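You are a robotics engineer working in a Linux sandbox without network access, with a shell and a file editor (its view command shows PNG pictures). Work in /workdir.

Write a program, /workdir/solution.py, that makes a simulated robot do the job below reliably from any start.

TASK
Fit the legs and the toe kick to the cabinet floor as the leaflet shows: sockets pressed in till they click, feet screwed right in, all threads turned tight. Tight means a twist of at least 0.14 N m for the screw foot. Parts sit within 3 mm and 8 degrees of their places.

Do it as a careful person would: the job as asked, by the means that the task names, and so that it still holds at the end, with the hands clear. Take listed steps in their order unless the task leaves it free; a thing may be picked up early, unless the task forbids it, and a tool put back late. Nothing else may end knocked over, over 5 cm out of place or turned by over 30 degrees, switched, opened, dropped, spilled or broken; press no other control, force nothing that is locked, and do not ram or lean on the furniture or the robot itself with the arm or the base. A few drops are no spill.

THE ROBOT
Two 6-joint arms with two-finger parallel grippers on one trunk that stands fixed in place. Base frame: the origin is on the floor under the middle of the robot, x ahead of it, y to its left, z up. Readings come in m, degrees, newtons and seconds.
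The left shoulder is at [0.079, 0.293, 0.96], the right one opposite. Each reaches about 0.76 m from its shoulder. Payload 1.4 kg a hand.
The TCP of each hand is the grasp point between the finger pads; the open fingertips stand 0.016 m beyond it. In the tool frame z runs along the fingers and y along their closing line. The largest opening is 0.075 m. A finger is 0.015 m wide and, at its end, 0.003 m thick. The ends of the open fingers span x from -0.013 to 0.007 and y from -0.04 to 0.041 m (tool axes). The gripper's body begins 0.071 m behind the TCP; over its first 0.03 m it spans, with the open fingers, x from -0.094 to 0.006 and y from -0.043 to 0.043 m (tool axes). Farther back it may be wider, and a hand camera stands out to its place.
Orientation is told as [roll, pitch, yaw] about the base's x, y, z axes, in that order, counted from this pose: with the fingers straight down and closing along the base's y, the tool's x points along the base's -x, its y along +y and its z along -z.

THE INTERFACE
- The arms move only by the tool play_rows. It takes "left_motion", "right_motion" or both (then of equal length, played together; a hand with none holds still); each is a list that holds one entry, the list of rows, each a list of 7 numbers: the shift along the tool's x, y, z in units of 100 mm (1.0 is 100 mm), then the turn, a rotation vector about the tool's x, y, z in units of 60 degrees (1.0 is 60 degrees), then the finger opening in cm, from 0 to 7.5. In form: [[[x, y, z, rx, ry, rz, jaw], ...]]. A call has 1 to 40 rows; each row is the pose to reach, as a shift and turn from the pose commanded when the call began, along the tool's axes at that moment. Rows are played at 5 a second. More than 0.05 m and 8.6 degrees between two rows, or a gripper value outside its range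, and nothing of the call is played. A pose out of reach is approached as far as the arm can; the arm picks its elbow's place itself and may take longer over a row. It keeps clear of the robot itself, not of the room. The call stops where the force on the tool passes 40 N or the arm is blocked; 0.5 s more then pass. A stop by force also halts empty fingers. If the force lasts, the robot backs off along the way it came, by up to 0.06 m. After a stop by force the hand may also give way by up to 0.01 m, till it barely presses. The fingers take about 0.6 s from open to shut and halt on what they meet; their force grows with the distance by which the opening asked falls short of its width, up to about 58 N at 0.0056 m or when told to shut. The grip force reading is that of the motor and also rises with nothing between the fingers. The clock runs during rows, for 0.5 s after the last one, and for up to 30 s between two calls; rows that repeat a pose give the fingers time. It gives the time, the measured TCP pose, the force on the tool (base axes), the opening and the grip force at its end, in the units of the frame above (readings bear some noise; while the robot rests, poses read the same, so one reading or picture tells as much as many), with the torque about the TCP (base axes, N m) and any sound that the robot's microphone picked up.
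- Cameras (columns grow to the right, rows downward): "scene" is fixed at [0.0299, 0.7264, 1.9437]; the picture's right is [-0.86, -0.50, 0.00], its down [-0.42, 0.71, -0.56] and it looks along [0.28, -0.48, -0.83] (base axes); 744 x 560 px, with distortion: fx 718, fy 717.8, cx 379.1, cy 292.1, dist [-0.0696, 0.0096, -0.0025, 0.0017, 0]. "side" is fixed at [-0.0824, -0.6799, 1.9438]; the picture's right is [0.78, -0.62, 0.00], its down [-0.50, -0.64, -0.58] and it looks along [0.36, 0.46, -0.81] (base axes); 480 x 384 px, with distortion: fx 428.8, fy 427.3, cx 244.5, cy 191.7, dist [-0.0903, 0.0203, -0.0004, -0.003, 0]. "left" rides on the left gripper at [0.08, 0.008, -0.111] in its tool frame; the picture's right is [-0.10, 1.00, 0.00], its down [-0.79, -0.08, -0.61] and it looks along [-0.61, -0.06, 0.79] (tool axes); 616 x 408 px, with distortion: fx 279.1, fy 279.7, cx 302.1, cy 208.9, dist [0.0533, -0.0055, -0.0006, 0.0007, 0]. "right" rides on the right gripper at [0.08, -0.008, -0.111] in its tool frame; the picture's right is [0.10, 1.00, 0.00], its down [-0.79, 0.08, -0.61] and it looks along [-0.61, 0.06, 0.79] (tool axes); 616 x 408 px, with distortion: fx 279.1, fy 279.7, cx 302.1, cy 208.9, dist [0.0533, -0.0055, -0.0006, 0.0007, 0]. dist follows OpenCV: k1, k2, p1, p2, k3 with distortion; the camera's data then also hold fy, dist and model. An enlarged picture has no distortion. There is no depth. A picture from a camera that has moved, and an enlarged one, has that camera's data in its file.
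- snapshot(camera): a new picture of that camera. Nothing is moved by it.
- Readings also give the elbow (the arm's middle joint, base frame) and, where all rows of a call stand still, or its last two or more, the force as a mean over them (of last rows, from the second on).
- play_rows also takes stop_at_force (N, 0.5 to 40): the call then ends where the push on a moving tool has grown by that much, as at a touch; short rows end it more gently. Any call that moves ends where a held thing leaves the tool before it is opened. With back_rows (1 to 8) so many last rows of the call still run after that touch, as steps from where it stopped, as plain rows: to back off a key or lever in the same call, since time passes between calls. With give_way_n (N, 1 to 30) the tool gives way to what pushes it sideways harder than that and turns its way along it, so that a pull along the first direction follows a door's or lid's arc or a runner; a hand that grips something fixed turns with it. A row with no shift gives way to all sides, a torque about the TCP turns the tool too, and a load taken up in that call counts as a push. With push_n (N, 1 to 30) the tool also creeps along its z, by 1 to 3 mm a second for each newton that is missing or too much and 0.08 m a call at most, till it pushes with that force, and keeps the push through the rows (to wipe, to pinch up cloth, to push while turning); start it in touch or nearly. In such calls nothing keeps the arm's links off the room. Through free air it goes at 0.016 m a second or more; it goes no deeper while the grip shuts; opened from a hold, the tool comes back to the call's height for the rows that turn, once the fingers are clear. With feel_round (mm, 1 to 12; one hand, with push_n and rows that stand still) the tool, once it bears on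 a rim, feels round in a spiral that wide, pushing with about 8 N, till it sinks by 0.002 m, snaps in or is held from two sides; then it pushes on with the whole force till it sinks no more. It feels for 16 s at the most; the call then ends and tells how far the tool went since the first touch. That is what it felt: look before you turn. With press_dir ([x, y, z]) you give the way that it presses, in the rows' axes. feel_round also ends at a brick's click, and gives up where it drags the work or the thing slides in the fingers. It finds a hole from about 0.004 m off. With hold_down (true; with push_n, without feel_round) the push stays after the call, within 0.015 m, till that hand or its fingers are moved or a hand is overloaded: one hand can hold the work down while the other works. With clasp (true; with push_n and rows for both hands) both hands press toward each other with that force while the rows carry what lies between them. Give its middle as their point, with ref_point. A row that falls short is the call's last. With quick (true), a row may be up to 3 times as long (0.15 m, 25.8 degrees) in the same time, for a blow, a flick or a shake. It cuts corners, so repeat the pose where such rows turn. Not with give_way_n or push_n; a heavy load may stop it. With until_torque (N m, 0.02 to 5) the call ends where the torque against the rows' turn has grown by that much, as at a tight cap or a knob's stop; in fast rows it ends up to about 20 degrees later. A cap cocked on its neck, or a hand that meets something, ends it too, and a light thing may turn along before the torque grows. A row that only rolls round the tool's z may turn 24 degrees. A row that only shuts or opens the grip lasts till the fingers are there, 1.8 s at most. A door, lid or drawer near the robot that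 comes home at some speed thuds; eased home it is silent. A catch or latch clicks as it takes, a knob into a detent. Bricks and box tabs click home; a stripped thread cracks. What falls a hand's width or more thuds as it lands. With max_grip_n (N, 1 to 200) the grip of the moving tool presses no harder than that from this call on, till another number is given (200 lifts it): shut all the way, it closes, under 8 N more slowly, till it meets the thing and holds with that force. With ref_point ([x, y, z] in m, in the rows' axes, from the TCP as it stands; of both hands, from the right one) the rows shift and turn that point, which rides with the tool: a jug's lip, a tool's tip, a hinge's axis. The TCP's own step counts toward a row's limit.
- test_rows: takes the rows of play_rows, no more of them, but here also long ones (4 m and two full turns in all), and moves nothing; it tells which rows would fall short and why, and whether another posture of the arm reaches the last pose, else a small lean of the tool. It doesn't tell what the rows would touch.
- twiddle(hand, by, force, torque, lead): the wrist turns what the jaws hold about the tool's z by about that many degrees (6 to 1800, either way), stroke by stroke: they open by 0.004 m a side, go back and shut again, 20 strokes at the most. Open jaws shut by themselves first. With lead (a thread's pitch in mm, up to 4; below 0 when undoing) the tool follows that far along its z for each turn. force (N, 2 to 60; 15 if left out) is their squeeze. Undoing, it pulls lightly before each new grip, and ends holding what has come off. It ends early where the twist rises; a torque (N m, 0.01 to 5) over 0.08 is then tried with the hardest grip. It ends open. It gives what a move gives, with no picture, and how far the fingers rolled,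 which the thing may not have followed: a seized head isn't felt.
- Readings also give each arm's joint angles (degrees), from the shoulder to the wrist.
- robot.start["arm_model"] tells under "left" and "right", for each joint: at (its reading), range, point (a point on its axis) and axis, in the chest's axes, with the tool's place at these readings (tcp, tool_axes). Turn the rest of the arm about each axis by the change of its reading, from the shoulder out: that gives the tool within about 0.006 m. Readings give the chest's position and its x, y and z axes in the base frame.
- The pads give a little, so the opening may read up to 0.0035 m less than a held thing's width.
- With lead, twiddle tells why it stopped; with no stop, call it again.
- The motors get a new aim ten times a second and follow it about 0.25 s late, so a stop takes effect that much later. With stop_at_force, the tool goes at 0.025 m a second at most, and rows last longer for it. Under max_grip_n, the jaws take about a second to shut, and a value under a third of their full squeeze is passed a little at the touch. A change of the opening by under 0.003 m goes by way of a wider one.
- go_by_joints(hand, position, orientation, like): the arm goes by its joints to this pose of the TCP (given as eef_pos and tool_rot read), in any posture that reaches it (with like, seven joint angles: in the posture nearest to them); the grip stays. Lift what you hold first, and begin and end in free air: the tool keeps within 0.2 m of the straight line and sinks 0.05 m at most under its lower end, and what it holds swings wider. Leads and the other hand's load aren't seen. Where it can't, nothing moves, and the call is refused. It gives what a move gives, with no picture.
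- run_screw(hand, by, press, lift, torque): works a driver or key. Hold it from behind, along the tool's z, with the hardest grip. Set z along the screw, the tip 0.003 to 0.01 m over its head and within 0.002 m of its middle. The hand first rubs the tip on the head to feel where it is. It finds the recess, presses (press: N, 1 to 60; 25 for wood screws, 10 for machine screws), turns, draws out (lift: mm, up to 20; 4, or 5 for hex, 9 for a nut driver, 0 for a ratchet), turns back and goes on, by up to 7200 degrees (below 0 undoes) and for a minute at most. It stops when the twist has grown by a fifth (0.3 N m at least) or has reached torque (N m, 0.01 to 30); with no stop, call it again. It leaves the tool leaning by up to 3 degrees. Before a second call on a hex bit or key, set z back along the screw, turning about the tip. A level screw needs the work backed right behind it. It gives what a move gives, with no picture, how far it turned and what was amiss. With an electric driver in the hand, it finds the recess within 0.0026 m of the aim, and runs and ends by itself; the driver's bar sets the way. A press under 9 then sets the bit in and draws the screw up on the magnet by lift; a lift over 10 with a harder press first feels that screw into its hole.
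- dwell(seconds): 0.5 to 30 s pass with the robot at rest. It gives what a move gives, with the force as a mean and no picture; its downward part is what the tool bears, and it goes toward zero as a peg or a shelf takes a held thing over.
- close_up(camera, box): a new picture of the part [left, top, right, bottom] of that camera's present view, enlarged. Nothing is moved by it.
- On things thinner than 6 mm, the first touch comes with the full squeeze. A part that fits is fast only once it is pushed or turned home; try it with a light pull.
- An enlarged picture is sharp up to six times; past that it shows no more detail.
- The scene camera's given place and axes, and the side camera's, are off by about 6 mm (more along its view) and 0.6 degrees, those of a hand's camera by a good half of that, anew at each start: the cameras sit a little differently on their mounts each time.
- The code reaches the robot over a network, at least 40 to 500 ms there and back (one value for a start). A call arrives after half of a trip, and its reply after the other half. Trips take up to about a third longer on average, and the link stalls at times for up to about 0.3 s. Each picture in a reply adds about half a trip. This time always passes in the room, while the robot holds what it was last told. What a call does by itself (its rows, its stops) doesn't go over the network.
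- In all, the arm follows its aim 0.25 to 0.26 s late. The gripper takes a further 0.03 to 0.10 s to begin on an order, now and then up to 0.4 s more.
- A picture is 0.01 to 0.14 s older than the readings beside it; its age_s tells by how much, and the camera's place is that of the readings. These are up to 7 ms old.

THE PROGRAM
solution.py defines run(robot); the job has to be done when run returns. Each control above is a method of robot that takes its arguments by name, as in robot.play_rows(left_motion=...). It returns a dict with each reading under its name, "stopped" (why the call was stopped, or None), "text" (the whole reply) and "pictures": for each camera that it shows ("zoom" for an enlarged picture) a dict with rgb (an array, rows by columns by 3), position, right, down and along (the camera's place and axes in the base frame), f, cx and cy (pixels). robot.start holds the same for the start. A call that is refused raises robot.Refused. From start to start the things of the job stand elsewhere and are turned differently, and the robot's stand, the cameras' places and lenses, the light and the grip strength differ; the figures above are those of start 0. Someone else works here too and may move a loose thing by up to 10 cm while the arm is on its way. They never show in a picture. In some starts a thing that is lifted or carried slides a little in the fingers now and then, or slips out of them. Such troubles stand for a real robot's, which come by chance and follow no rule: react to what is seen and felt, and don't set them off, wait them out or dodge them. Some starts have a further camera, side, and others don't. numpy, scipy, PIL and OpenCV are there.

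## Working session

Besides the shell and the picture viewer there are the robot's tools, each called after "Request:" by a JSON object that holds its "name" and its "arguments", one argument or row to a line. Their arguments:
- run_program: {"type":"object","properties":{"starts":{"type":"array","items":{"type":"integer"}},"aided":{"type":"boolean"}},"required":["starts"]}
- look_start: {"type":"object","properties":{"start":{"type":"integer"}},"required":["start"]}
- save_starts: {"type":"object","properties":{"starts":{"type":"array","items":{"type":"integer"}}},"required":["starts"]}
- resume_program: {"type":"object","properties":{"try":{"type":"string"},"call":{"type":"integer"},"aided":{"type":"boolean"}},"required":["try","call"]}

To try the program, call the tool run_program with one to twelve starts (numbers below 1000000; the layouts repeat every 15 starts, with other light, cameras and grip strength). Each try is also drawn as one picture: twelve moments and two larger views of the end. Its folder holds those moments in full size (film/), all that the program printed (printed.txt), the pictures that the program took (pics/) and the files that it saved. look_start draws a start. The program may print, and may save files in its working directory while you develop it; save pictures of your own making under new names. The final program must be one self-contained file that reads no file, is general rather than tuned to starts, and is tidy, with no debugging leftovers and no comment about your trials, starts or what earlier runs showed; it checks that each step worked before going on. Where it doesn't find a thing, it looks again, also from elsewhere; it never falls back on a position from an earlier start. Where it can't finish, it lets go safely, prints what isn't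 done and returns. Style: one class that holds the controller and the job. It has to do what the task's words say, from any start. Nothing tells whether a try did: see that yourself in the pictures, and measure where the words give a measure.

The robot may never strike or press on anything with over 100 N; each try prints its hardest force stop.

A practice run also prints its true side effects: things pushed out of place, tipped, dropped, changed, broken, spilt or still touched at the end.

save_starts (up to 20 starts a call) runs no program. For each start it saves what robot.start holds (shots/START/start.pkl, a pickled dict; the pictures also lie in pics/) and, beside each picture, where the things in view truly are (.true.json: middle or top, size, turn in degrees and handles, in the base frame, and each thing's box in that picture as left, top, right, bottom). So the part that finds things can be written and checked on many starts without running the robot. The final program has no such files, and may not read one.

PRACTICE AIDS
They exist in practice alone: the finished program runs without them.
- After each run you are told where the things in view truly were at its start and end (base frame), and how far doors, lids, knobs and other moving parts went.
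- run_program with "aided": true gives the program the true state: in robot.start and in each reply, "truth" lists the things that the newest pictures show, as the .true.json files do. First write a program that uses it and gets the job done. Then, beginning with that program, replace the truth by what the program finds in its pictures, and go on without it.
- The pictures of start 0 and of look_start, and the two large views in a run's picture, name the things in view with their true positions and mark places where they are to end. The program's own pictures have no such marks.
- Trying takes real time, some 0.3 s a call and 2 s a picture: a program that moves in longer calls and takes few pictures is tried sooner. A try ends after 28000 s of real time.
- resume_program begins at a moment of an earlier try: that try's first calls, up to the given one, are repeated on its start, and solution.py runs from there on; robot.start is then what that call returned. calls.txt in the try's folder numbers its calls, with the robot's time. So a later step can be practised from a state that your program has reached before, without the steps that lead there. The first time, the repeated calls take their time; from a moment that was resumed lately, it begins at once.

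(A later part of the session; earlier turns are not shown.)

```bash
cd /workdir; cat src/d_parts.py src/e_search.py
```

```text
def finger_shape():
    """One finger in the tool's axes, with its pad in the plane y = 0."""
    rings = [(16, -10, 4, 3), (-5, -16, 6, 8), (-35, -35, 7, 20), (-55, -50, 8, 29), (-71, -100, 8, 29)]
    corners = [np.array([(x, y, z) for x in (near, far) for y in (0, thick)]) * MM for z, near, far, thick in rings]
    return SimpleNamespace(solids=[convex(np.vstack(pair)) for pair in zip(corners, corners[1:])])


FINGER = finger_shape()


def finger_screens(tcp, gap):
    return [(FINGER, tcp @ shift(y=gap / 2)), (FINGER, tcp @ shift(y=-gap / 2) @ np.diag([1.0, -1.0, 1.0, 1.0]))]


# Each part's origin is the middle of its lowest face as it is fitted; the clip's tab points along -x.
SOCKET = joined(prism(square(53.2), 10, 13.5), prism(square(39.5), 13.5, 37), prism(square(19.8), 14, 37, solid=False),
                *(prism(disc(7, 12) + peg / MM, 0, 10) for peg in PEGS))
TUBE = joined(prism(disc(34), 20, 91), prism(disc(26.8), 20, 91, solid=False), prism(square(17.6), 0, 20, spacing=1.5))
FOOT = joined(prism(disc(54.2), 26.5, 41.3), prism(disc(23.8, 24), 0, 26.5),
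              prism(disc(45.3), 41, 42, solid=False), prism(disc(40.8), 41, 42, solid=False))
CLIP = joined(prism(disc(42.5), 0, 18), prism(disc(35.4), 0, 18, solid=False), prism(box((-34.3, -20.5), (-4, 4)), 0, 18),
              prism(np.array([(-10.7, 0), (10.7, 0), (10.7, 12), (6, 18), (-6, 18), (-10.7, 12)]), -37.1, -34.3,
                    spin(2, np.pi / 2) @ spin(0, np.pi / 2)))
# The toe kick's origin is the middle of its back's lower edge; its channels face +x.
KICK = joined(prism(box((-16, 0), (-180, 180)), 0, 100, spacing=6),
              *(prism(box((0, 7), sorted((y + side * 5.8, y + side * 15.2))), 11.5, 58, spacing=4)
                for y in (-120, 120) for side in (-1, 1)))
STAND_SHAPE = joined(prism(box((-38, 22), (-92, 92)), -6, 0, spacing=20),
                     *(prism(box((-28, 12), (y - 14, y + 14)), 0, 20, spacing=20) for y in (-70, 70)))
POCKETS = np.array([(x, y, 6 * MM) for x in (-45 * MM, 45 * MM) for y in (-45 * MM, 45 * MM)])
HOLDER = joined(prism(square(160), 0, 24, spacing=6), *(prism(disc(27, 16) + pocket[:2] / MM, 6, 24, solid=False) for pocket in POCKETS))
LEG_HOLES = joined(*(prism(disc(8, 12) + peg / MM, 17, 18, solid=False) for peg in PEGS))
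FLOOR = joined(prism(box(np.divide(FLOOR_X, MM), np.divide(FLOOR_Y, MM)), 0, FLOOR_TOP / MM, spacing=8))
LEAFLET = joined(prism(box((0, 0.5), (-210, 210)), 4, 301, spin(1, 30 * DEG), spacing=12),
                 prism(box((2, 200), (-210, 210)), 0, 1, spacing=12))
LEAFLET_ROOM = joined(prism(np.array([(0, 0), (200, 0), (152, 263)]), -213, 213, spin(0, np.pi / 2), spacing=600))
# The bench, with the room that is left to the equipment beside the job.
BENCH = joined(prism(square(3000), -50, 0, spacing=3000), prism(box((80, 600), (500, 1000)), 0, 55, spacing=3000))


def make_kind(name, shape, count, colour, turns, tilts, middle, **lengths):
    """A kind of thing: how many there are, under how many turns it looks alike (0 if round), the tilts (degrees) at
    which it can rest and the height of its middle. The fingers take it at the height grip, where it has its width.
    It first meets its leg at the height entry, and goes down to seat."""
    return SimpleNamespace(name=name, shape=shape, count=count, colour=colour, turns=turns, tilts=tilts, middle=middle * MM,
                           large=np.ptp(shape.corners[:, 1]) > 0.1, **{key: value * MM for key, value in lengths.items()})


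KINDS = {kind.name: kind for kind in (
    make_kind("floor", FLOOR, 1, None, 1, (0,), 9),
    make_kind("leaflet", LEAFLET, 1, None, 1, (0,), 0),
    make_kind("holder", HOLDER, 2, None, 4, (0,), 12),
    make_kind("toe kick", KICK, 1, "grey", 1, (0,), 50, width=16, grip=83),
    make_kind("socket", SOCKET, 4, "grey", 4, (0, 106, 180), 22, width=39.5, grip=29, entry=18, seat=9),
    make_kind("tube", TUBE, 4, "grey", 4, (0, 90, 180), 55, width=34, grip=67, entry=46, seat=24.5),
    make_kind("clip", CLIP, 2, "orange", 1, (0,), 9, width=42.5, grip=14, entry=115.5, seat=46),
    make_kind("foot", FOOT, 4, "grey", 0, (0, 60, 90, 180), 32, width=54.2, grip=35, entry=115.5, seat=111))}
LEG_PARTS = ("socket", "tube", "clip", "foot")
LARGE_THINGS = ("holder", "toe kick")
THREAD_PITCH = 5 * MM
FOOT_HOME = 96 * MM
OVER_FOOT = 140 * MM  # a hand that would hold a foot this high is clear of one on its tube
CLIP_SLACK = 3 * DEG  # how far a clip's tab may point aside
TIGHT = 0.42  # N m, well over the twist that counts as tight
KICK_WEIGHT = 4.0  # N
KICK_GAP = 55 * MM
KICK_HOME = shift(-112.5 * MM, 0, FLOOR_TOP)
KICK_READY = shift(-134 * MM, 0, FLOOR_TOP)  # where the toe kick is stood before it is hung


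# ---------------------------------------------------------------------------------------------------- search

BENCH_AREA = (-0.2, 0.39, -0.53, 0.58)
TILE = np.array(list(itertools.product((-0.23, 0.38), (-0.24, 0.24), (0.03,))))  # a third of the bench
LOOKOUTS = ((0.25, 0.1), (0.2, 0.36), (-0.08, 0.35), (0.0, 0.0), (0.25, -0.1), (0.2, -0.36), (-0.08, -0.35))
FOUND, HINT, LIKELY, SURE, CERTAIN = 0.45, 0.55, 0.6, 0.7, 0.76  # scores of fits


def resting(kind, tilt):
    """The pose of a thing that rests at this tilt (degrees) on the plane z = 0, with its middle over the origin."""
    pose = spin(1, tilt * DEG) @ shift(z=-kind.middle)
    return shift(z=-carry(pose, kind.shape.corners)[:, 2].min()) @ pose


def middle_of(thing):
    return carry(thing.pose, [(0, 0, thing.kind.middle)])[0]


def ground_height(places, grounds):
    """Height of the bench, or of the floor or holder that lies at these places."""
    heights = np.zeros(len(places))
    for shape, pose in grounds:
        local, low, high = carry(inverse(pose), places)[:, :2], shape.corners.min(0), shape.corners.max(0)
        heights[((local > low[:2]) & (local < high[:2])).all(1)] = high[2]
    return heights


def resting_spread(pose, sideways, height, turn, roll, tilt=0.4 * DEG):
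    """How far a resting thing may be from a guess, as the root of a covariance in its own axes."""
    root = np.zeros((6, 6))
    root[:3, :3] = pose[:3, :3].T * (sideways, sideways, height)
    if abs(pose[2, 2]) > 0.95:
        root[3:, 3:] = np.diag([tilt, tilt, max(turn, roll)])
    else:
        root[3:, 3:] = np.c_[pose[2, :3] * turn, unit(np.cross(pose[2, :3], UP)) * 2 * DEG, UP * max(roll, DEG)]
    return root


def held_spread(load, scale):
    """How far a thing in the hand may be from a guess: it slides and pivots between the pads, and a tube may be turned."""
    hand = inverse(load.grip)
    axes = hand[:3, :3]
    root = np.block([[axes, np.cross(hand[:3, 3], axes.T).T], [0 * axes, axes]])
    root = root * scale * np.r_[np.array([2.2, 1, 2.2]) * MM, np.array([1, 2.5, 1]) * DEG]
    return np.linalg.cholesky(root @ root.T + np.diag([0, 0, 0, 0, 0, (8 * DEG * scale * (load.kind.name == "tube")) ** 2]))


def coarse_view(view, place, scale):
    """A view shrunk to about scale pixels a metre at a place, with its colours and edges of eight directions marked."""
    share = min(1.0, scale * np.linalg.norm(place - view.pose[:3, 3]) / view.focal[0])
    rgb = cv2.resize(view.rgb, None, fx=share, fy=share, interpolation=cv2.INTER_AREA)
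    small = SimpleNamespace(**{**vars(view), "rgb": rgb, "focal": view.focal * share, "blurs": {},
                               "centre": (view.centre + 0.5) * share - 0.5, "size": np.array(rgb.shape[1::-1])})
    slopes = [cv2.Sobel(smoothed(small, 0), cv2.CV_32F, *order, scale=0.25) for order in ((1, 0), (0, 1))]
    change = [np.linalg.norm(slopes[0] * float(np.cos(angle)) + slopes[1] * float(np.sin(angle)), axis=2)
              for angle in np.arange(8) * np.pi / 8]
    small.edges = np.stack([cv2.dilate((change[n] / (change[n] + 1.2 * change[n - 4] + 0.06)) ** 2, np.ones((3, 3), np.uint8))
                            for n in range(8)])
    red, green, blue = np.moveaxis(cv2.blur(rgb, (3, 3)) + np.float32(6), 2, 0)
    white = max(np.percentile(green, 97), 170)
    small.colours = {"grey": (red < 1.35 * blue) & (green < 0.8 * white), "orange": red > 1.5 * green, None: red > 0}
    return small


@lru_cache(4000)
def outline(name, direction):
    """Some edge points and tangents of a kind of thing as seen from a direction, and points on its face."""
    kind = KINDS[name]
    eye, points = np.array(direction, float), kind.shape.edges[:, :3]
    first, second = (kind.shape.edges[:, n:n + 3] @ eye > 0 for n in (6, 9))
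    rows = np.nonzero(np.where(kind.shape.edges[:, 12] > 0, first | second, first != second))[0]
    rows = rows[~hidden(points[rows] + unit(eye) * 0.5 * MM, eye, kind.shape.solids)]
    rows = rows[np.linspace(0, len(rows) - 1, min(len(rows), 80)).astype(int)]
    return points[rows], kind.shape.edges[rows, 3:6], 0.85 * points[rows[::6]] + (0, 0, 0.15 * kind.middle)


def rough_matches(small, kind, pose, places):
    """How well a thing, turned as in pose, would match the edges and colours of a coarse view at each place."""
    near = rigid(place=places.mean(0)) @ pose
    points, tangents, face = outline(kind.name, tuple(np.rint(4 * unit(carry(inverse(near), [small.pose[:3, 3]])[0]))))
    along = project(small, carry(near, points + MM * tangents)) - project(small, carry(near, points))
    bins = np.rint(np.arctan2(along[:, 0], -along[:, 1]) / (np.pi / 8)).astype(int) % 8
    pixels = project(small, carry(pose, np.vstack([points, face])) + places[:, None])
    columns, rows = np.moveaxis(np.clip(np.rint(pixels), 0, small.size - 1).astype(int), -1, 0)
    edges = small.edges[bins, rows[:, :len(points)], columns[:, :len(points)]]
    colour = small.colours[kind.colour][rows[:, len(points):], columns[:, len(points):]].mean(1)
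    return np.where(in_picture(small, pixels[:, :len(points)]), edges, 0.2).mean(1) * np.minimum(0.5 + colour, 1)


def search_places(small, kind, area, grounds, step):
    """Places in an area at which a coarse view shows the kind's colour, in groups of near ones."""
    places = np.mgrid[area[0]:area[1]:step, area[2]:area[3]:step, 0:1].reshape(3, -1).T
    places[:, 2] = ground_height(places, grounds)
    places = np.vstack([places, *(carry(pose, POCKETS) for shape, pose in grounds if shape is HOLDER)])
    pixels = project(small, places + UP * kind.middle)
    keep = in_picture(small, pixels) & (places[:, :2] > area[::2]).all(1) & (places[:, :2] < area[1::2]).all(1)
    colour = ndimage.uniform_filter(small.colours[kind.colour].astype(np.float32), 25)
    places = places[keep][colour[tuple(pixels[keep, ::-1].astype(int).T)] > (0.2 if kind.colour == "orange" else 0.55)]
    for screen, pose in small.screens:
        places = places[~hidden(places + UP * kind.middle, small.pose[:3, 3], screen.solids, pose)]
    cells = np.floor((places[:, :2] - area[::2]) / (18 * step)) @ (1, 100)
    return [places[cells == cell] for cell in np.unique(cells)]


def shows_enough(fit, kind, share=1.0):
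    return fit.count > 0.11 * share * min(len(kind.shape.edges), 600)


def search_view(view, kind, tilts, area, grounds, known, count):
    """The best fits of a kind of thing, resting at one of these tilts, in an area of a view; not on known things."""
    step = 7 * MM if kind.large else 3.5 * MM
    centre = on_plane(view.pose, np.array([UP]), 0.0)[0]
    small = coarse_view(view, np.r_[np.clip(centre[:2], area[::2], area[1::2]), 0], 2.2 / step)
    rough = []
    for places in search_places(small, kind, area, grounds, step):
        places = places[~overlaps(kind, places + UP * kind.middle, known)]
        for tilt in tilts if len(places) else ():
            span = 360 if tilt % 180 else 360 / kind.turns if kind.turns else 1
            yaws = np.arange(-30, 31, 3) if kind.large and kind.turns == 1 else np.arange(0, span, 6 if kind.large else 15)
            for yaw in yaws:
                pose = spin(2, yaw * DEG) @ resting(kind, tilt)
                marks = rough_matches(small, kind, pose, places)
                rough += [(marks[n], places[n], pose) for n in np.argsort(-marks)[:6] if marks[n] > 0.32]
    rough.sort(key=lambda entry: -entry[0])
    screens, tried, fits = [(thing.kind.shape, thing.pose) for thing in known], [], []
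    for _, place, pose in rough[:1500]:
        rivals = [other for other_place, other in tried if np.linalg.norm((other_place - place) * (1, 1, 9)) < 7 * step]
        if len(rivals) < 2 and all(np.abs(other[:3, 2] - pose[:3, 2]).max() > 0.5 for other in rivals):
            tried.append((place, pose))
            spread = resting_spread(pose, step * 0.7, 2 * MM, (2 if kind.large else 6) * DEG, 20 * DEG * (kind.name == "tube"))
            fit = fit_shape([view], kind.shape, rigid(place=place) @ pose, spread, screens, 2)
            if fit and shows_enough(fit, kind):
                fit.kind, corners = kind, carry(fit.pose, kind.shape.corners)
                fits += [fit] * int(pose[2, 2] > 0.9 or (corners[:, 2] - ground_height(corners, grounds)).min() > -8 * MM)
        if len(tried) >= count:
            break
    return sorted(fits, key=lambda fit: -fit.merit)


def search_views(views, kind, area, screens=()):
    """The best fit of a large, level thing in an area of the bench, by all views together; or None."""
    spread = resting_spread(np.eye(4), 3 * MM, 0.3 * MM, 0.7 * DEG, 0, 0.1 * DEG)
    fits = [fit_shape(views, kind.shape, level(*fit.pose[:2, 3], 0, heading(fit.pose)), spread, screens)
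            for view in views for fit in search_view(view, kind, (0,), area, [], [], 4)]
    return best_of(fits)


def overlaps(kind, middles, things):
    """Which middles of a kind of thing lie too near one of these things for both to be there."""
    if kind.name == "holder":
        return np.array([any(thing.kind is kind and np.linalg.norm(middle_of(thing) - middle) < 0.15 for thing in things)
                         for middle in middles], bool)
    return distances(middles, [(thing.kind.shape, thing.pose) for thing in things if thing.kind.name != "holder"]) < 12 * MM


def distances(points, bodies, reach=30 * MM):
    """How far each point is from the nearest of some bodies (pairs of a shape and its pose), up to reach."""
    flat = points.reshape(-1, 3)
    nearest = np.full(len(flat), reach)
    if len(flat):
        low, high = flat.min(0), flat.max(0)
        for shape, pose in bodies:
            corners = carry(pose, shape.corners)
            start, end = corners.min(0) - reach, corners.max(0) + reach
            if (start > high).any() or (end < low).any():
                continue
            near = np.nonzero(flat[:, 2] < end[2])[0]
            near = near[((flat[near] > start) & (flat[near] < end)).all(1)]
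            local = carry(inverse(pose), flat[near])
            for solid in shape.solids:
                nearest[near] = np.minimum(nearest[near], (local @ solid.planes[:, :3].T + solid.planes[:, 3]).max(1, initial=-1))
    return nearest.reshape(points.shape[:-1])
```

```bash
cd /workdir; cat src/f_plan.py
```

```text
# -------------------------------------------------------------------------------------------------- planning
# The hand and the arm are balls (x, y, z, radius) that must keep clear of the things and of the robot itself.

def lattice(x, y, z, step):
    sides = (np.linspace(low, high, 1 + int(np.ceil((high - low) / step))) for low, high in (x, y, z))
    return np.array([(*point, 0.0) for point in itertools.product(*sides)]) * MM


FINGER_BALLS = np.vstack([lattice((near, far), (0, thick), (z, z), 30) for z, near, far, thick in (
    (16, -10, 4, 3), (5, -13, 5, 5.5), (-5, -16, 6, 8), (-20, -25, 7, 14), (-35, -35, 7, 20), (-56, -100, 8, 29))])
BODY_BALLS = np.vstack([lattice((-94, 6), (-43, 43), (-101, -62), 40), lattice((-30, 6), (-12, 12), (-62, -62), 18),
                        np.array([(-44, 0, -125, 30), (-44, 0, -166, 40), *((x, 0, -124, 8) for x in (20, 45, 70))]) * MM])
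CAMERA_BALLS = lattice((-13, 13), (-13, 13), (-26, 0), 26)
SLAB = np.array([(-0.16, -0.435, 0.79), (0.16, 0.435, 0.86)])

HAND_ROOM = lattice((-100, 95), (-46, 46), (-206, -71), 200)[:, :3]

# A grasp is a yaw and a pitch in the thing's own axes, with the TCP a short or a longer way back from the thing's axis.
YAWS = np.arange(24) * 15 * DEG
PITCHES = np.r_[-180:-30:10, -30:80:5, 80:180:10] * DEG
BACKS = np.array([5 * MM, 11.5 * MM])
PAD = np.array([-3 * MM, 0, 0])  # the middle of the finger pads in the tool's axes
SPARE = 18 * MM  # how much wider than a thing the fingers open
RISE = 45 * MM  # how far over a place the hand arrives and leaves
NIP_RISE = 25 * MM  # the same where the arm is at full stretch
HOVER = 25 * MM  # how far over its leg a part is aimed
STAGING = 14.0  # the cost of setting a thing down and taking it anew
MOST_SETBACKS, MOST_STEPS = 30, 90
# Looks at the floor's holes: the hand's turn and pitch (degrees), and how far back from the middle and how high it is.
CALIBRATION = ((0, 0, 0.06, 0.20), (-65, 0, 0.05, 0.17), (-30, 22, 0.13, 0.19), (0, 38, 0.16, 0.17), (30, 22, 0.13, 0.19),
               (65, 0, 0.05, 0.17), (10, 8, 0.03, 0.15), (-15, 15, 0.1, 0.22), (20, 30, 0.18, 0.22), (-40, 8, 0.08, 0.2),
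               (45, 10, 0.08, 0.2), (0, 25, 0.12, 0.15))


def hand_balls(arm, gap):
    finger = FINGER_BALLS + (0, gap / 2, 0, 0)
    return np.vstack([finger, finger * (1, -1, 1, 1), BODY_BALLS, np.c_[carry(arm.mount, CAMERA_BALLS[:, :3]), np.zeros(8)]])


def load_balls(load):
    points = load.kind.shape.edges[:, :3]
    points = carry(load.grip, points[np.linspace(0, len(points) - 1, 150).astype(int)])
    return np.c_[points, np.zeros(len(points))]


def robot_shape(arm, joints, links=True):
    """Bodies that take in the robot's slab and an arm's foot, and also its links and its gripper's body."""
    corners = [arm.links.base - 0.1 * UP, arm.links.base, *(arm_points(arm.links, joints) if links else ())]
    ball = 52 * MM * unit(lattice((-1, 1), (-1, 1), (-1, 1), 1)[::2, :3] + 1e-9)
    bodies = [np.array(list(itertools.product(*SLAB.T))), *(np.vstack([a + ball, b + ball]) for a, b in zip(corners, corners[1:]))]
    bodies += [carry(forward(arm.links, joints), HAND_ROOM)] * links
    return SimpleNamespace(solids=[convex(body) for body in bodies]), true_stand(arm, arm.errors)


def from_rod(points, start, end):
    start, way = start[..., None, :], (end - start)[..., None, :]
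    share = np.clip(((points - start) * way).sum(-1) / (way * way).sum(-1), 0, 1)
    return np.linalg.norm(points - start - share[..., None] * way, axis=-1)


def own_clearance(arm, joints, balls):
    """How near the balls come to the robot's slab, and to the arm's own foot and upper part."""
    links, poses = arm.links, forward(arm.links, joints)
    clear = np.full(len(joints), 30 * MM)
    near = poses[:, 0, 3] < SLAB[1, 0] + np.abs(balls[:, :3]).max() + 30 * MM
    points, elbow = carry(poses[near], balls[:, :3]), arm_points(links, joints[near])[0]
    slab = np.linalg.norm(np.maximum(np.maximum(SLAB[0] - points, points - SLAB[1]), 0), axis=-1)
    foot = from_rod(points, links.base - 0.1 * UP, links.base) - 46 * MM
    upper = from_rod(points, links.base + links.shoulder * unit((elbow - links.base) * (1, 1, 0)), elbow) - 43 * MM
    clear[near] = (np.min([slab, foot, upper], 0) - balls[:, 3]).min(1, initial=30 * MM)
    return clear


def clearance(arm, joints, balls, bodies):
    """How near the balls, the wrist and the forearm come to some bodies."""
    elbow, pitch, wrist = (carry(true_stand(arm, arm.errors), point) for point in arm_points(arm.links, joints))
    motor = wrist + 70 * MM * unit(np.cross(wrist - pitch, np.cross(UP, pitch - elbow)))
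    links = np.stack([motor, *(pitch + (elbow - pitch) * share for share in (0, 0.2, 0.4, 0.6))], 1)
    points = np.concatenate([carry(true_pose(arm, joints), balls[:, :3]), links], 1)
    radii = np.r_[balls[:, 3], [40 * MM] * 5]
    thin = radii < 10 * MM
    return np.minimum((distances(points[:, thin], bodies, 38 * MM) - radii[thin]).min(1),
                      (distances(points[:, ~thin], bodies, 70 * MM) - radii[~thin]).min(1))


def pose_costs(arm, poses, gap, bodies, rise=RISE, askew=8 * DEG, margin=(1 * MM, 0.0)):
    """How awkward it is for a hand to come down onto each pose; infinite where it can't, or closes too far askew."""
    costs = np.full(len(poses), np.inf)
    fits = np.nonzero((poses[:, 2, 2] < -0.2) & (np.abs(poses[:, 2, 1]) < np.sin(askew)))[0]
    (joints, room), (raised, more_room) = (joints_for(arm, shift(z=z) @ poses[fits]) for z in (0, rise))
    room = np.minimum(room, more_room)
    fits, joints, raised, room = (column[room > margin[1]] for column in (fits, joints, raised, room))
    if len(fits):
        balls = hand_balls(arm, gap)
        own = np.minimum(own_clearance(arm, joints, balls), own_clearance(arm, raised, balls))
        clear = np.minimum(clearance(arm, joints, balls, bodies), own - 4 * MM)
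        cost = (np.maximum(10 * MM - clear, 0) / (2.5 * MM)) ** 2 + (np.maximum(8 * DEG - room, 0) / (4 * DEG)) ** 2
        cost += (np.maximum(25 * MM - own, 0) / (9 * MM)) ** 2
        cost += 0.5 * joints[:, 5] ** 2 + 2 * joints[:, 4] ** 2 + 2 * (np.pi - lean(poses[fits])) ** 2
        costs[fits] = np.where(clear > margin[0], cost + 10 * (len(arm.sightings) < 5), np.inf)
    return costs


def in_sight(arm, poses, point, bodies):
    """Whether the hand's camera, with the hand at each pose, sees a point past the bodies that don't lie right at it."""
    cameras, seen = (poses @ arm.mount)[:, :3, 3], np.ones(len(poses), bool)
    for shape, pose in bodies:
        if seen.any() and 6 * MM < distances(point[None], [(shape, pose)], 0.15)[0] < 0.15:
            seen &= ~hidden(cameras, point, shape.solids, pose, 4 * MM)
    return seen


def grasp_poses(place, yaw, pitch, back):
    return tool_pose(place, yaw, pitch) @ rigid(place=-PAD - np.multiply.outer(back, UP))


def closes_freely(kind, poses, width):
    """Whether the hand, at these poses in a thing's axes, can close on it without meeting it anywhere else."""
    balls = np.vstack([(FINGER_BALLS + (0, (width + spare) / 2, 0, 0)) * (1, side, 1, 1)
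                       for spare in (9 * MM, SPARE) for side in (1, -1)] + [BODY_BALLS])
    clear = distances(carry(poses, balls[:, :3]), [(kind.shape, np.eye(4))]) - balls[:, 3] * (balls[:, 3] < 10 * MM)
    return clear.min(-1, initial=1) > 3 * MM


@lru_cache(None)
def grasps(name):
    """The grasps of a kind of thing by yaw, pitch and depth, and what speaks against each."""
    kind = KINDS[name]
    yaw, pitch, back = np.meshgrid(YAWS, PITCHES, BACKS, indexing="ij")
    poses = grasp_poses(kind.grip * UP, yaw, pitch, back)
    square_on = np.abs(wrap(yaw, np.pi / 2)) < DEG if name == "socket" else True
    liking = {"tube": 28 * DEG, "clip": 10 * DEG}.get(name, 0.0)
    costs = 3 * (back > BACKS[0]) + 1.5 * (pitch - liking) ** 2 + 6 * (name == "tube") * (np.abs(pitch) < 17 * DEG)
    return poses, np.where(closes_freely(kind, poses, kind.width) & square_on, costs, np.inf)


def grasp_table(arms, kind, pose, bodies, rise=RISE):
    """The costs of all grasps of a thing at a pose, by arm, yaw, pitch and depth."""
    poses, costs = grasps(kind.name)
    usable = np.isfinite(costs)
    table = np.full((len(arms), *costs.shape), np.inf, np.float32)
    for number, arm in enumerate(arms):
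        table[number][usable] = pose_costs(arm, pose @ poses[usable], kind.width + SPARE, bodies, rise) + costs[usable] / 2
        fits = np.isfinite(table[number])
        seen = in_sight(arm, shift(z=rise) @ pose @ poses[fits], carry(pose, [kind.middle * UP])[0], bodies)
        table[number][fits] += np.where(seen, 0, np.inf)
    return table


@lru_cache(None)
def nips(name):
    """Ways to get at an upright clip or foot from farther off than by any grasp, in its own axes, and what speaks against
    each: the shut fingertips hook into the clip's ring; the rolled hand pinches the edge of the foot's head."""
    if name == "foot":
        yaw, roll, pitch = np.array(list(itertools.product(YAWS / DEG, (-90, 90), (70, 75)))).T * DEG
        hands = tool_pose((0, 0, 34 * MM), yaw, pitch) @ spin(2, roll) @ rigid(place=-PAD - 33 * MM * UP)
        return SimpleNamespace(poses=hands, costs=6.0 * (pitch < 72 * DEG), gap=34 * MM, back=shift(z=-22 * MM), lift=5 * MM)
    yaw, roll, pitch, inset = np.array(list(itertools.product(YAWS, np.arange(-2, 3) * 45 * DEG, np.arange(25, 66, 5) * DEG,
                                                              np.array([-4, 2, 8]) * MM))).T
    room = (17.7 * MM + inset) * np.tan(np.where(roll == 0, 85, 76) * DEG - pitch)
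    hands = tool_pose(np.zeros(3), yaw, pitch) @ spin(2, roll)
    tips = carry(hands, np.vstack([FINGER_BALLS[:4, :3], FINGER_BALLS[:4, :3] * (1, -1, 1)]))
    hands[:, :2, 3] = inset[:, None] * np.c_[np.cos(yaw), np.sin(yaw)] - tips.mean(1)[:, :2]
    hands[:, 2, 3] = 18 * MM - np.clip(room - 2 * MM, 4 * MM, 8 * MM) - tips[..., 2].min(1)
    costs = np.where(room > 5 * MM, (np.maximum(12 * MM - room, 0) / (2 * MM)) ** 2 + (inset / (4 * MM)) ** 2, np.inf)
    return SimpleNamespace(poses=hands, costs=costs, gap=0.0, back=np.eye(4), lift=0.0)


def best_nip(arms, part, bodies):
    """The best way to draw a part towards an arm, along a free lane, or None."""
    if part.kind.name not in ("clip", "foot") or lean(part.pose) > 10 * DEG:
        return None
    nip, choices = nips(part.kind.name), []
    hands = part.pose @ nip.poses
    for arm in arms:
        costs = nip.costs + pose_costs(arm, hands, nip.gap, bodies, 0, np.pi / 2)
        costs += pose_costs(arm, shift(z=NIP_RISE) @ hands @ nip.back, nip.gap, bodies, 0, np.pi / 2) / 2
        best = np.argsort(costs)[:min(np.isfinite(costs).sum(), 12)]
        inward = unit((carry(arm.stand, [arm.links.base])[0] - part.pose[:3, 3]) * (1, 1, 0))
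        for turn, length in itertools.product(np.arange(-45, 46, 15) * DEG, (35 * MM, 50 * MM, 70 * MM)) if len(best) else ():
            lane = rigid(place=np.outer((0.5, 1), about(2, turn) @ inward * length))
            free = distances(carry(lane @ part.pose, part.kind.shape.edges[:, :3] + 5 * MM * UP), [body for body in bodies if body[0] is not BENCH]).min()
            if free > 4 * MM:
                total = costs[best] + sum(pose_costs(arm, step @ hands[best] @ nip.back, nip.gap, bodies, NIP_RISE, np.pi / 2) for step in lane) / 2
                total += (70 * MM - length * np.cos(turn)) / (3 * MM) + (30 * MM - free) / (3 * MM)
                choices.append(SimpleNamespace(cost=total.min(), arm=arm, part=part, hand=hands[best[total.argmin()]], way=lane[1, :3, 3]))
    return min((choice for choice in choices if np.isfinite(choice.cost)), key=lambda choice: choice.cost, default=None)


def blindness(grasp):
    """What speaks against a grasp for fitting: from a hand that leans far, the camera hardly sees the leg below."""
    return np.maximum(np.arcsin(-grasp[..., 2, 0].clip(-1, 1)) - 42 * DEG, 0) / (1.2 * DEG)


def like_turns(kind):
    """Turns about its own axis that leave a thing as it is."""
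    return spin(2, YAWS[::len(YAWS) // (kind.turns or len(YAWS))])


def folded(kind, table):
    """A table for a thing that may take any of its like turns; it is shorter by the yaws that are then the same."""
    return table.reshape(len(table), len(like_turns(kind)), -1, *table.shape[2:]).min(1)


def staging_costs(direct, tables, risks):
    """Given the cost of going straight to a goal from each grasp, and the tables of some resting poses, the least cost
    onward from each grasp, and from each of the resting poses."""
    held, resting_costs = direct, np.zeros(len(tables))
    for _ in range(3):
        resting_costs = (tables + held).min((1, 2, 3, 4)) + STAGING + risks
        held = np.minimum(direct, (tables + resting_costs[:, None, None, None, None]).min(0))
    return held, resting_costs


def way_up(arm, joints, height, outward):
    """Joint angles along a line that takes the hand higher. It draws in where the arm would be too short, and moves
    out by a share of the height where the hand is near the arm's foot."""
    links = arm.links
    offset = arm_points(links, joints)[1] - links.base
    heights = np.linspace(0, height, 1 + int(np.ceil(height / 0.04)))[1:, None]
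    out, up = np.hypot(*offset[:2]), offset[2] + heights
    span = links.upper + links.fore - (15 * MM if outward else 5 * MM) - np.linalg.norm(hand_offset(arm.errors)) / 2
    longest = np.sqrt(np.maximum(span ** 2 - up ** 2, 0.08)) + links.shoulder
    wanted = np.clip(out, np.minimum(out + outward * heights, 0.28), longest)
    raised = backward(links, rigid(place=(wanted / out - 1) * offset * (1, 1, 0) + heights * UP) @ forward(links, joints))[0]
    return np.vstack([joints, np.clip(raised, links.limits[:, 0] + DEG, links.limits[:, 1] - DEG)])


def through(corners, step=2 * DEG):
    """Joint angles along straight lines through the corners."""
    return np.vstack([corners[0], *(np.linspace(a, b, 2 + int(np.abs(b - a).max() / step))[1:] for a, b in zip(corners, corners[1:]))])


def find_route(arm, start, end, balls, bodies):
    """The stretches (corners in joint space) of a way that keeps well clear of everything, or as clear as may be; else None."""
    lifts = [(0, 0), *itertools.product((0.03, 0.06, 0.1, 0.15, 0.2), (0, 1))]
    ups, downs = ([(lift[0], way_up(arm, joints, *lift)) for lift in lifts] for joints in (start, end))
    routes = []
    for (a, up), (b, down) in itertools.product(ups, downs):
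        routes.append((a + b + 0.3 * abs(a - b), [up, [up[-1], down[-1]], down[::-1]]))
        for share in (0.5, 0.0, 1.0) if a == b > 0.09 else ():
            hub = start + (end - start) * share
            hub[1:5] = np.array([5, 90, 70, 0]) * DEG
            routes.append((1 + a, [up, [up[-1], hub, down[-1]], down[::-1]]))
    best, least = None, 14 * MM
    for _, stretches in sorted(routes, key=lambda route: route[0]):
        path = np.vstack([through(stretch) for stretch in stretches])
        clear = np.minimum(clearance(arm, path, balls, bodies), own_clearance(arm, path, balls) + 12 * MM)
        poses = forward(arm.links, path)
        wanted = np.minimum(np.minimum(*(clear[n] - 2 * MM + 0.25 * apart(poses, poses[n]) for n in (0, -1))), 26 * MM)
        lack = (wanted - clear).max()
        if lack < least and clear.min() > min(clear[0], clear[-1], 12 * MM) - 2 * MM:
            best, least = [stretch for stretch in stretches if len(stretch) > 1], lack - 1 * MM
            if lack <= 0:
                break
    return best


def staging_spots(bodies, grounds, reserved, count=16):
    """Free, even places on the bench, the holders and the floor, well apart, none near the reserved ones."""
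    places = np.mgrid[-0.15:0.26:0.015, -0.465:0.47:0.015, 0:1].reshape(3, -1).T
    places[:, 2] = ground_height(places, grounds)
    ring = np.c_[disc(72, 12) * MM, np.zeros(12)]
    even = (ground_height((places[:, None] + ring).reshape(-1, 3), grounds).reshape(-1, 12) == places[:, 2:]).all(1)
    standing = [(shape, pose) for shape, pose in bodies if all(shape is not ground for ground in (BENCH, FLOOR, HOLDER))]
    free = np.where(even, distances(places + 12 * MM * UP, standing, 0.09), 0)
    pockets = [(pocket, 45 * MM) for shape, pose in grounds if shape is HOLDER for pocket in carry(pose, POCKETS)]
    for place, reach in (*reserved, *pockets):
        free[np.linalg.norm(places[:, :2] - place[:2], axis=1) < reach] = 0
    spots = []
    while len(spots) < count and free.max() > 42 * MM:
        spots.append(places[(free - 0.02 * np.linalg.norm(places, axis=1) * (free > 0)).argmax()])
        free[np.linalg.norm(places - spots[-1], axis=1) < 75 * MM] = 0
    return spots
```

```bash
cd /workdir; cat src/j_control.py
```

```text
class CabinetFitter:
    """The controller of both arms, and the job. A step that goes wrong raises RuntimeError."""

    def __init__(self, robot):
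        self.robot = robot
        self.reading = robot.start
        self.clicked = False
        self.lenses = {name: make_view(picture) for name, picture in robot.start["pictures"].items()}
        self.stands = {name: shift(z=-BENCH_HEIGHT) @ lens.pose for name, lens in self.lenses.items() if name not in HANDS}
        self.arms = [self.make_arm(hand) for hand in HANDS]
        self.fixtures = {"bench": (BENCH, np.eye(4))}
        self.loose = []
        self.fitted = {}  # by the kind's name and the leg
        self.tight = set()
        self.kick_hung = False
        self.doubts = []  # places where a close look didn't find what a survey had
        self.floor_seen = None
        self.framed = self.ready = self.surveyed = False
        self.setbacks = 0
        self.random = np.random.default_rng(0)

    # ------------------------------------------------------------------------------------------ controller

    def make_arm(self, hand):
        """aim is where the joints should be, trail how far they stay behind an order, sent the last order."""
        links = arm_links(self.reading["arm_model"][hand], np.array(self.reading["chest position"]))
        read = self.read_pose(hand)
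        joints = backward(links, read)[0]
        return SimpleNamespace(
            name=hand, links=links, stand=shift(z=-BENCH_HEIGHT), errors=np.zeros_like(ERROR_SPREAD), sightings=[],
            mount=inverse(read) @ self.lenses[hand].pose, joints=joints, aim=joints, sent=joints, trail=np.zeros(6),
            play=np.zeros(6), gap=OPEN, load=None, park=joints)

    def read_pose(self, hand):
        axes = Rotation.from_euler("xyz", self.reading[f"{hand}_tool_rot"], degrees=True).as_matrix()
        return rigid(axes @ FINGERS_DOWN, self.reading[f"{hand}_eef_pos"])

    def note_joints(self, arm, joints):
        arm.play = np.clip(arm.play + (joints - arm.joints) / (0.15 * DEG), -1, 1)
        arm.joints = joints

    def call(self, control, **arguments):
        """Calls a control that moves; tells why it stopped or fell short, or None."""
        self.reading = getattr(self.robot, control)(**arguments)
        self.clicked |= "snap" in str(self.reading.get("heard"))
        for arm in self.arms:
            self.note_joints(arm, backward(arm.links, self.read_pose(arm.name))[0])
        return self.reading["stopped"] or next((key for key in self.reading if "out of reach" in key), None)

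    def pose(self, arm):
        return true_pose(arm, arm.joints, arm.play)

    def load_pose(self, arm):
        return self.pose(arm) @ arm.load.grip

    def width(self, arm):
        return self.reading[f"{arm.name}_finger_gap"]

    def row_lengths(self, arm, path):
        """The steps of a path of joint angles as shares of what one row may take."""
        poses = forward(arm.links, path)
        steps = to_twist(inverse(poses[:-1]) @ poses[1:])
        return np.max([np.linalg.norm(steps[:, :3], axis=1) / (45 * MM), np.linalg.norm(steps[:, 3:], axis=1) / (7.8 * DEG),
                       np.abs(np.diff(path, axis=0)).max(1) / (12 * DEG)], 0)

    def play(self, arm, path, **options):
        """Plays a path of joint angles, one row each, in as few calls as may be. Tells why it stopped, or None."""
        corners = np.vstack([arm.sent, np.clip(path + arm.trail, *(arm.links.limits + (0.3 * DEG, -0.3 * DEG)).T)])
        parts = np.ceil(self.row_lengths(arm, corners) / (2.9 if options.get("quick") else 1.04) + 1e-6).astype(int)
        orders = np.vstack([np.linspace(a, b, count + 1)[1:] for a, b, count in zip(corners, corners[1:], parts)])
        for part in np.split(orders, range(40, len(orders), 40)):
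            twists = to_twist(inverse(forward(arm.links, arm.sent)) @ forward(arm.links, part))
            rows = np.c_[twists[:, :3] * 10, twists[:, 3:] / (60 * DEG), np.full(len(part), arm.gap * 100)]
            start = arm.sent
            for joints in part:
                moved = np.abs(joints - start) > 1.5 * DEG
                arm.play, start = np.where(moved, np.sign(joints - start), arm.play), np.where(moved, joints, start)
            arm.joints = np.where(start == arm.sent, arm.joints, start - arm.play * DEG)
            stopped = self.call("play_rows", **{f"{arm.name}_motion": [rows.round(6).tolist()]}, **options)
            arm.aim, arm.sent = part[-1] - arm.trail, part[-1]
            if stopped:
                arm.aim, arm.sent, arm.trail = arm.joints, arm.joints, np.zeros(6)
                return stopped
        return None

    def follow(self, arm, path, **options):
        """Plays a path that nothing should stop, and comes to rest."""
        stopped = self.play(arm, np.vstack([path, path[-1]]), **options)
        if stopped:
            raise RuntimeError(f"the {arm.name} arm was stopped: {stopped}")

    def rows_along(self, arm, corners, speed=1.0):
        """Joint angles, a row apart, along straight lines in joint space through the corners."""
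        fine = through(corners, DEG)
        cost = np.r_[0, np.cumsum(self.row_lengths(arm, fine) / speed + 1e-9)]
        pace = np.ones(int(np.ceil(cost[-1])) + (cost[-1] > 1))
        pace[[0, -1]] = 0.5
        marks = np.cumsum(pace) / pace.sum() * cost[-1]
        return np.stack([np.interp(marks, cost, column) for column in fine.T], 1)

    def move(self, arm, pose, speed=0.6):
        """Takes the TCP along a straight line to a pose, as far as that lies within reach."""
        start = true_pose(arm, arm.aim)
        line, room = joints_for(arm, blend(start, pose, np.linspace(0, 1, 2 + int(apart(start, pose) / (5 * MM)))))
        within = np.logical_and.accumulate(room > min(room[0], 0) - 2 * DEG)
        self.follow(arm, self.rows_along(arm, [arm.aim, *line[within]], speed))

    def travel(self, arm, joints, blind=False):
        """Takes an arm round everything to some joint angles; blind, also round things that aren't known yet."""
        for other in self.arms:
            if other is not arm and not np.array_equal(joints, arm.park):
                self.park(other, blind)
        balls = hand_balls(arm, self.width(arm) if arm.load else max(self.width(arm), arm.gap))
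        balls = np.vstack([balls, load_balls(arm.load)]) if arm.load else balls
        route = find_route(arm, arm.aim, joints, balls, self.bodies() + [(BENCH, shift(z=0.1))] * blind)
        if route is None:
            raise RuntimeError(f"there is no clear way for the {arm.name} arm")
        arm.trail = self.leaning(arm, UP * (KICK_WEIGHT if arm.load and arm.load.kind.large else 0), self.pose(arm)[:3, 3])
        self.follow(arm, np.vstack([self.rows_along(arm, stretch, 0.8 if arm.load else 1.0) for stretch in route]))

    def choose_parks(self, middle):
        """Picks for each arm a posture beside the robot in which it hides little of the bench from the fixed cameras."""
        points = lattice((-200, 300), (-500, 500), (30, 30), 50)[:, :3]
        weights = np.where((np.abs(points[:, :2]) < 0.21).all(1), 4, 1) / len(points)
        for arm in self.arms:
            parks = [np.array([np.sign(arm.links.base[1]) * swivel, -12, 112, 70, 0, 0]) * DEG for swivel in (62, 85, 110, 135)]
            costs = [sum(weights @ hidden(points + middle, camera[:3, 3], shape.solids, pose) for camera in self.stands.values())
                     for shape, pose in (robot_shape(arm, joints) for joints in parks)]
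            arm.park = parks[np.argmin(costs + 0.03 * np.arange(4) + self.random.uniform(0, 0.1 * self.setbacks, 4))]

    def parked(self, arm):
        return np.abs(arm.aim - arm.park).max() < 3 * DEG

    def park(self, arm, blind=False):
        if not self.parked(arm):
            self.travel(arm, arm.park, blind)

    def renew_order(self, arm):
        """Orders the present aim outright: rows count from the last order, which a stop leaves uncertain."""
        pose = forward(arm.links, arm.aim)
        angles = Rotation.from_matrix(pose[:3, :3] @ FINGERS_DOWN).as_euler("xyz", degrees=True)
        self.call("go_by_joints", hand=arm.name, position=pose[:3, 3].tolist(), orientation=angles.tolist(),
                  like=list(self.reading[f"{arm.name}_joint angles"]))
        arm.sent, arm.trail = arm.aim, np.zeros(6)

    def trim(self, arm, share=1.0):
        """Takes up how far the joints stand from their aim in free air, for the next orders."""
        arm.trail = arm.trail + share * (arm.aim - arm.joints)

    def settle(self, arm, within, tries=2):
        """Works off the joints' friction until the TCP stands where it is aimed. Tells how far off it stays."""
        for _ in range(tries):
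            if apart(self.pose(arm), true_pose(arm, arm.aim)) > within:
                self.trim(arm, 0.8)
                self.play(arm, arm.aim[None])
        return apart(self.pose(arm), true_pose(arm, arm.aim))

    def leaning(self, arm, force, point, torque=(0.0, 0.0, 0.0)):
        """How far the joints' aim has to lie ahead of them so that the hand bears on a point with this force."""
        lever = point - self.pose(arm)[:3, 3]
        load = np.r_[force @ arm.stand[:3, :3], (torque + np.cross(lever, force)) @ arm.stand[:3, :3]]
        return load @ jacobian(arm.links, arm.joints) / STIFFNESS

    def set_gap(self, arm, gap, **options):
        arm.gap = min(gap, OPEN)
        self.play(arm, (arm.sent - arm.trail)[None], **options)

    # --------------------------------------------------------------------------------------------- cameras

    def camera_pose(self, name):
        if name in self.stands:
            return self.stands[name]
        arm = self.arms[HANDS.index(name)]
        return self.pose(arm) @ arm.mount @ from_twist(arm.errors[MOUNT])

    def photo(self, name, points=None, margin=0.15):
        """A picture with the best known pose of its camera; enlarged about the points where some are given."""
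        lens = self.lenses[name]
        if points is None:
            picture = self.robot.snapshot(camera=name)["pictures"][name]
        else:
            pixels = np.clip(project(lens, points, self.camera_pose(name)), 0, lens.size - 1)
            share = np.clip(((pixels.max(0) - pixels.min(0)) / lens.size).max() * (1 + 2 * margin), 1 / 6, 1)
            half = lens.size * share / 2
            middle = np.clip((pixels.max(0) + pixels.min(0)) / 2, half, lens.size - half)
            window = [int(round(value)) for value in (*(middle - half), *(middle + half))]
            picture = self.robot.close_up(camera=name, box=window)["pictures"]["zoom"]
        view = make_view(picture)
        view.name = name
        if name in HANDS:
            arm = self.arms[HANDS.index(name)]
            self.note_joints(arm, backward(arm.links, view.pose @ inverse(arm.mount))[0])
        view.pose, view.screens = self.camera_pose(name), self.camera_screens(name)
        return view

    def camera_screens(self, name):
        """What stands in a camera's way, other than the things of the job."""
        screens = [self.fixtures["leaflet"]] if "leaflet" in self.fixtures else []
        for arm in self.arms:
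            screens += [robot_shape(arm, arm.joints, arm.name != name), *finger_screens(self.pose(arm), self.width(arm))]
        return screens

    def find_floor(self):
        """Finds the cabinet floor by its holes in the fixed cameras, and refers all cameras and arms to it."""
        found = {}
        for name in self.stands:
            for tiles in ([None], [carry(shift(0.25, y), TILE) for y in (-0.3, 0.0, 0.3)]):
                views = [self.photo(name, tile, 0) for tile in tiles]
                spots = np.vstack([on_plane(view.pose, rays(view, dark_spots(view, view.focal[0] * 9 * MM)), FLOOR_TOP)
                                   for view in views])
                floor = match_pattern(spots[np.hypot(spots[:, 0], spots[:, 1]) < 0.9])
                if floor is not None:
                    found[name] = floor
                    break
        stands, floors = {}, list(found.values())
        for name in list(self.stands) if found else ():
            given = self.stands[name]
            self.stands[name] = inverse(found.get(name, floors[0])) @ given
            view = self.photo(name, HOLES, 0.3)
            width = view.focal[0] * 8 * MM / np.linalg.norm(view.pose[:3, 3])
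            fit = pose_from_holes(view, dark_spots(view, width), view.pose, np.r_[[12 * MM] * 3, [1 * DEG] * 3], 2 * width)
            self.stands[name] = given
            if fit and fit.count >= 6:
                stands[name] = fit.pose
        if not stands:
            raise RuntimeError("the cabinet floor wasn't found")
        self.stands, self.framed = stands, True
        for arm in self.arms:
            arm.stand = inverse(blend(floors[0], floors[-1], 0.5)) @ arm.stand

    def learn(self, arm, fit):
        """Adds a measured pose of the hand's camera to what is known of the arm's errors."""
        slack = np.diag(np.r_[[0.35 * MM] * 3, [0.07 * DEG] * 3] ** 2)
        weight = np.linalg.cholesky(np.linalg.inv(fit.covariance + slack)).T
        arm.sightings.append((arm.joints, arm.play, inverse(fit.pose), weight))
        joints, play, seen, weights = (np.array(column) for column in zip(*arm.sightings))

        def misses(scaled):
            errors = scaled * ERROR_SPREAD
            cameras = true_pose(arm, joints, play, errors) @ arm.mount @ from_twist(errors[MOUNT])
            return np.r_[(weights @ to_twist(seen @ cameras)[..., None]).ravel(), scaled]

        arm.errors = least_squares(misses, arm.errors / ERROR_SPREAD, loss="soft_l1", f_scale=2.0, max_nfev=12).x * ERROR_SPREAD

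    def sight_holes(self, arm):
        """Measures the pose of a hand's camera by the floor's holes, if it sees enough of them."""
        view = self.photo(arm.name)
        spots = dark_spots(view, view.focal[0] * 8 * MM / max(view.pose[2, 3] - FLOOR_TOP, 0.1))
        fit = None
        if len(arm.sightings) > 2:
            fit = pose_from_holes(view, spots, view.pose, np.r_[[5 * MM] * 3, [1 * DEG] * 3], view.focal[0] * 1.5 * DEG)
        if (fit is None or fit.count < 8) and len(spots) >= 8:
            fit = search_holes(view, spots, self.pose(arm))
        if fit and fit.count >= 6:
            self.learn(arm, fit)

    def calibrate(self, arm):
        """Learns an arm's errors from looks at the floor in different postures; more of them where some fail."""
        base = carry(arm.stand, [arm.links.base])[0]
        for number, (turn, pitch, back, height) in enumerate(CALIBRATION):
            if number >= 7 and len(arm.sightings) >= 6:
                break
            yaw = np.arctan2(-base[1], -base[0]) + turn * DEG
            place = np.array([-back * np.cos(yaw), -back * np.sin(yaw), height])
            steps = np.arange(-0.15, 0.25, 0.01)
            poses = tool_pose(place + np.outer(steps, np.r_[unit(base[:2] - place[:2]), 0]), yaw, pitch * DEG)
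            costs = pose_costs(arm, poses, OPEN, [(LEAFLET_ROOM, shift(x=-20 * MM) @ self.fixtures["leaflet"][1])], 0)
            if np.isfinite(costs).any():
                try:
                    self.travel(arm, joints_for(arm, poses[(costs + 25 * np.abs(steps)).argmin()])[0], blind=True)
                except RuntimeError:
                    self.renew_order(arm)
                self.sight_holes(arm)
```

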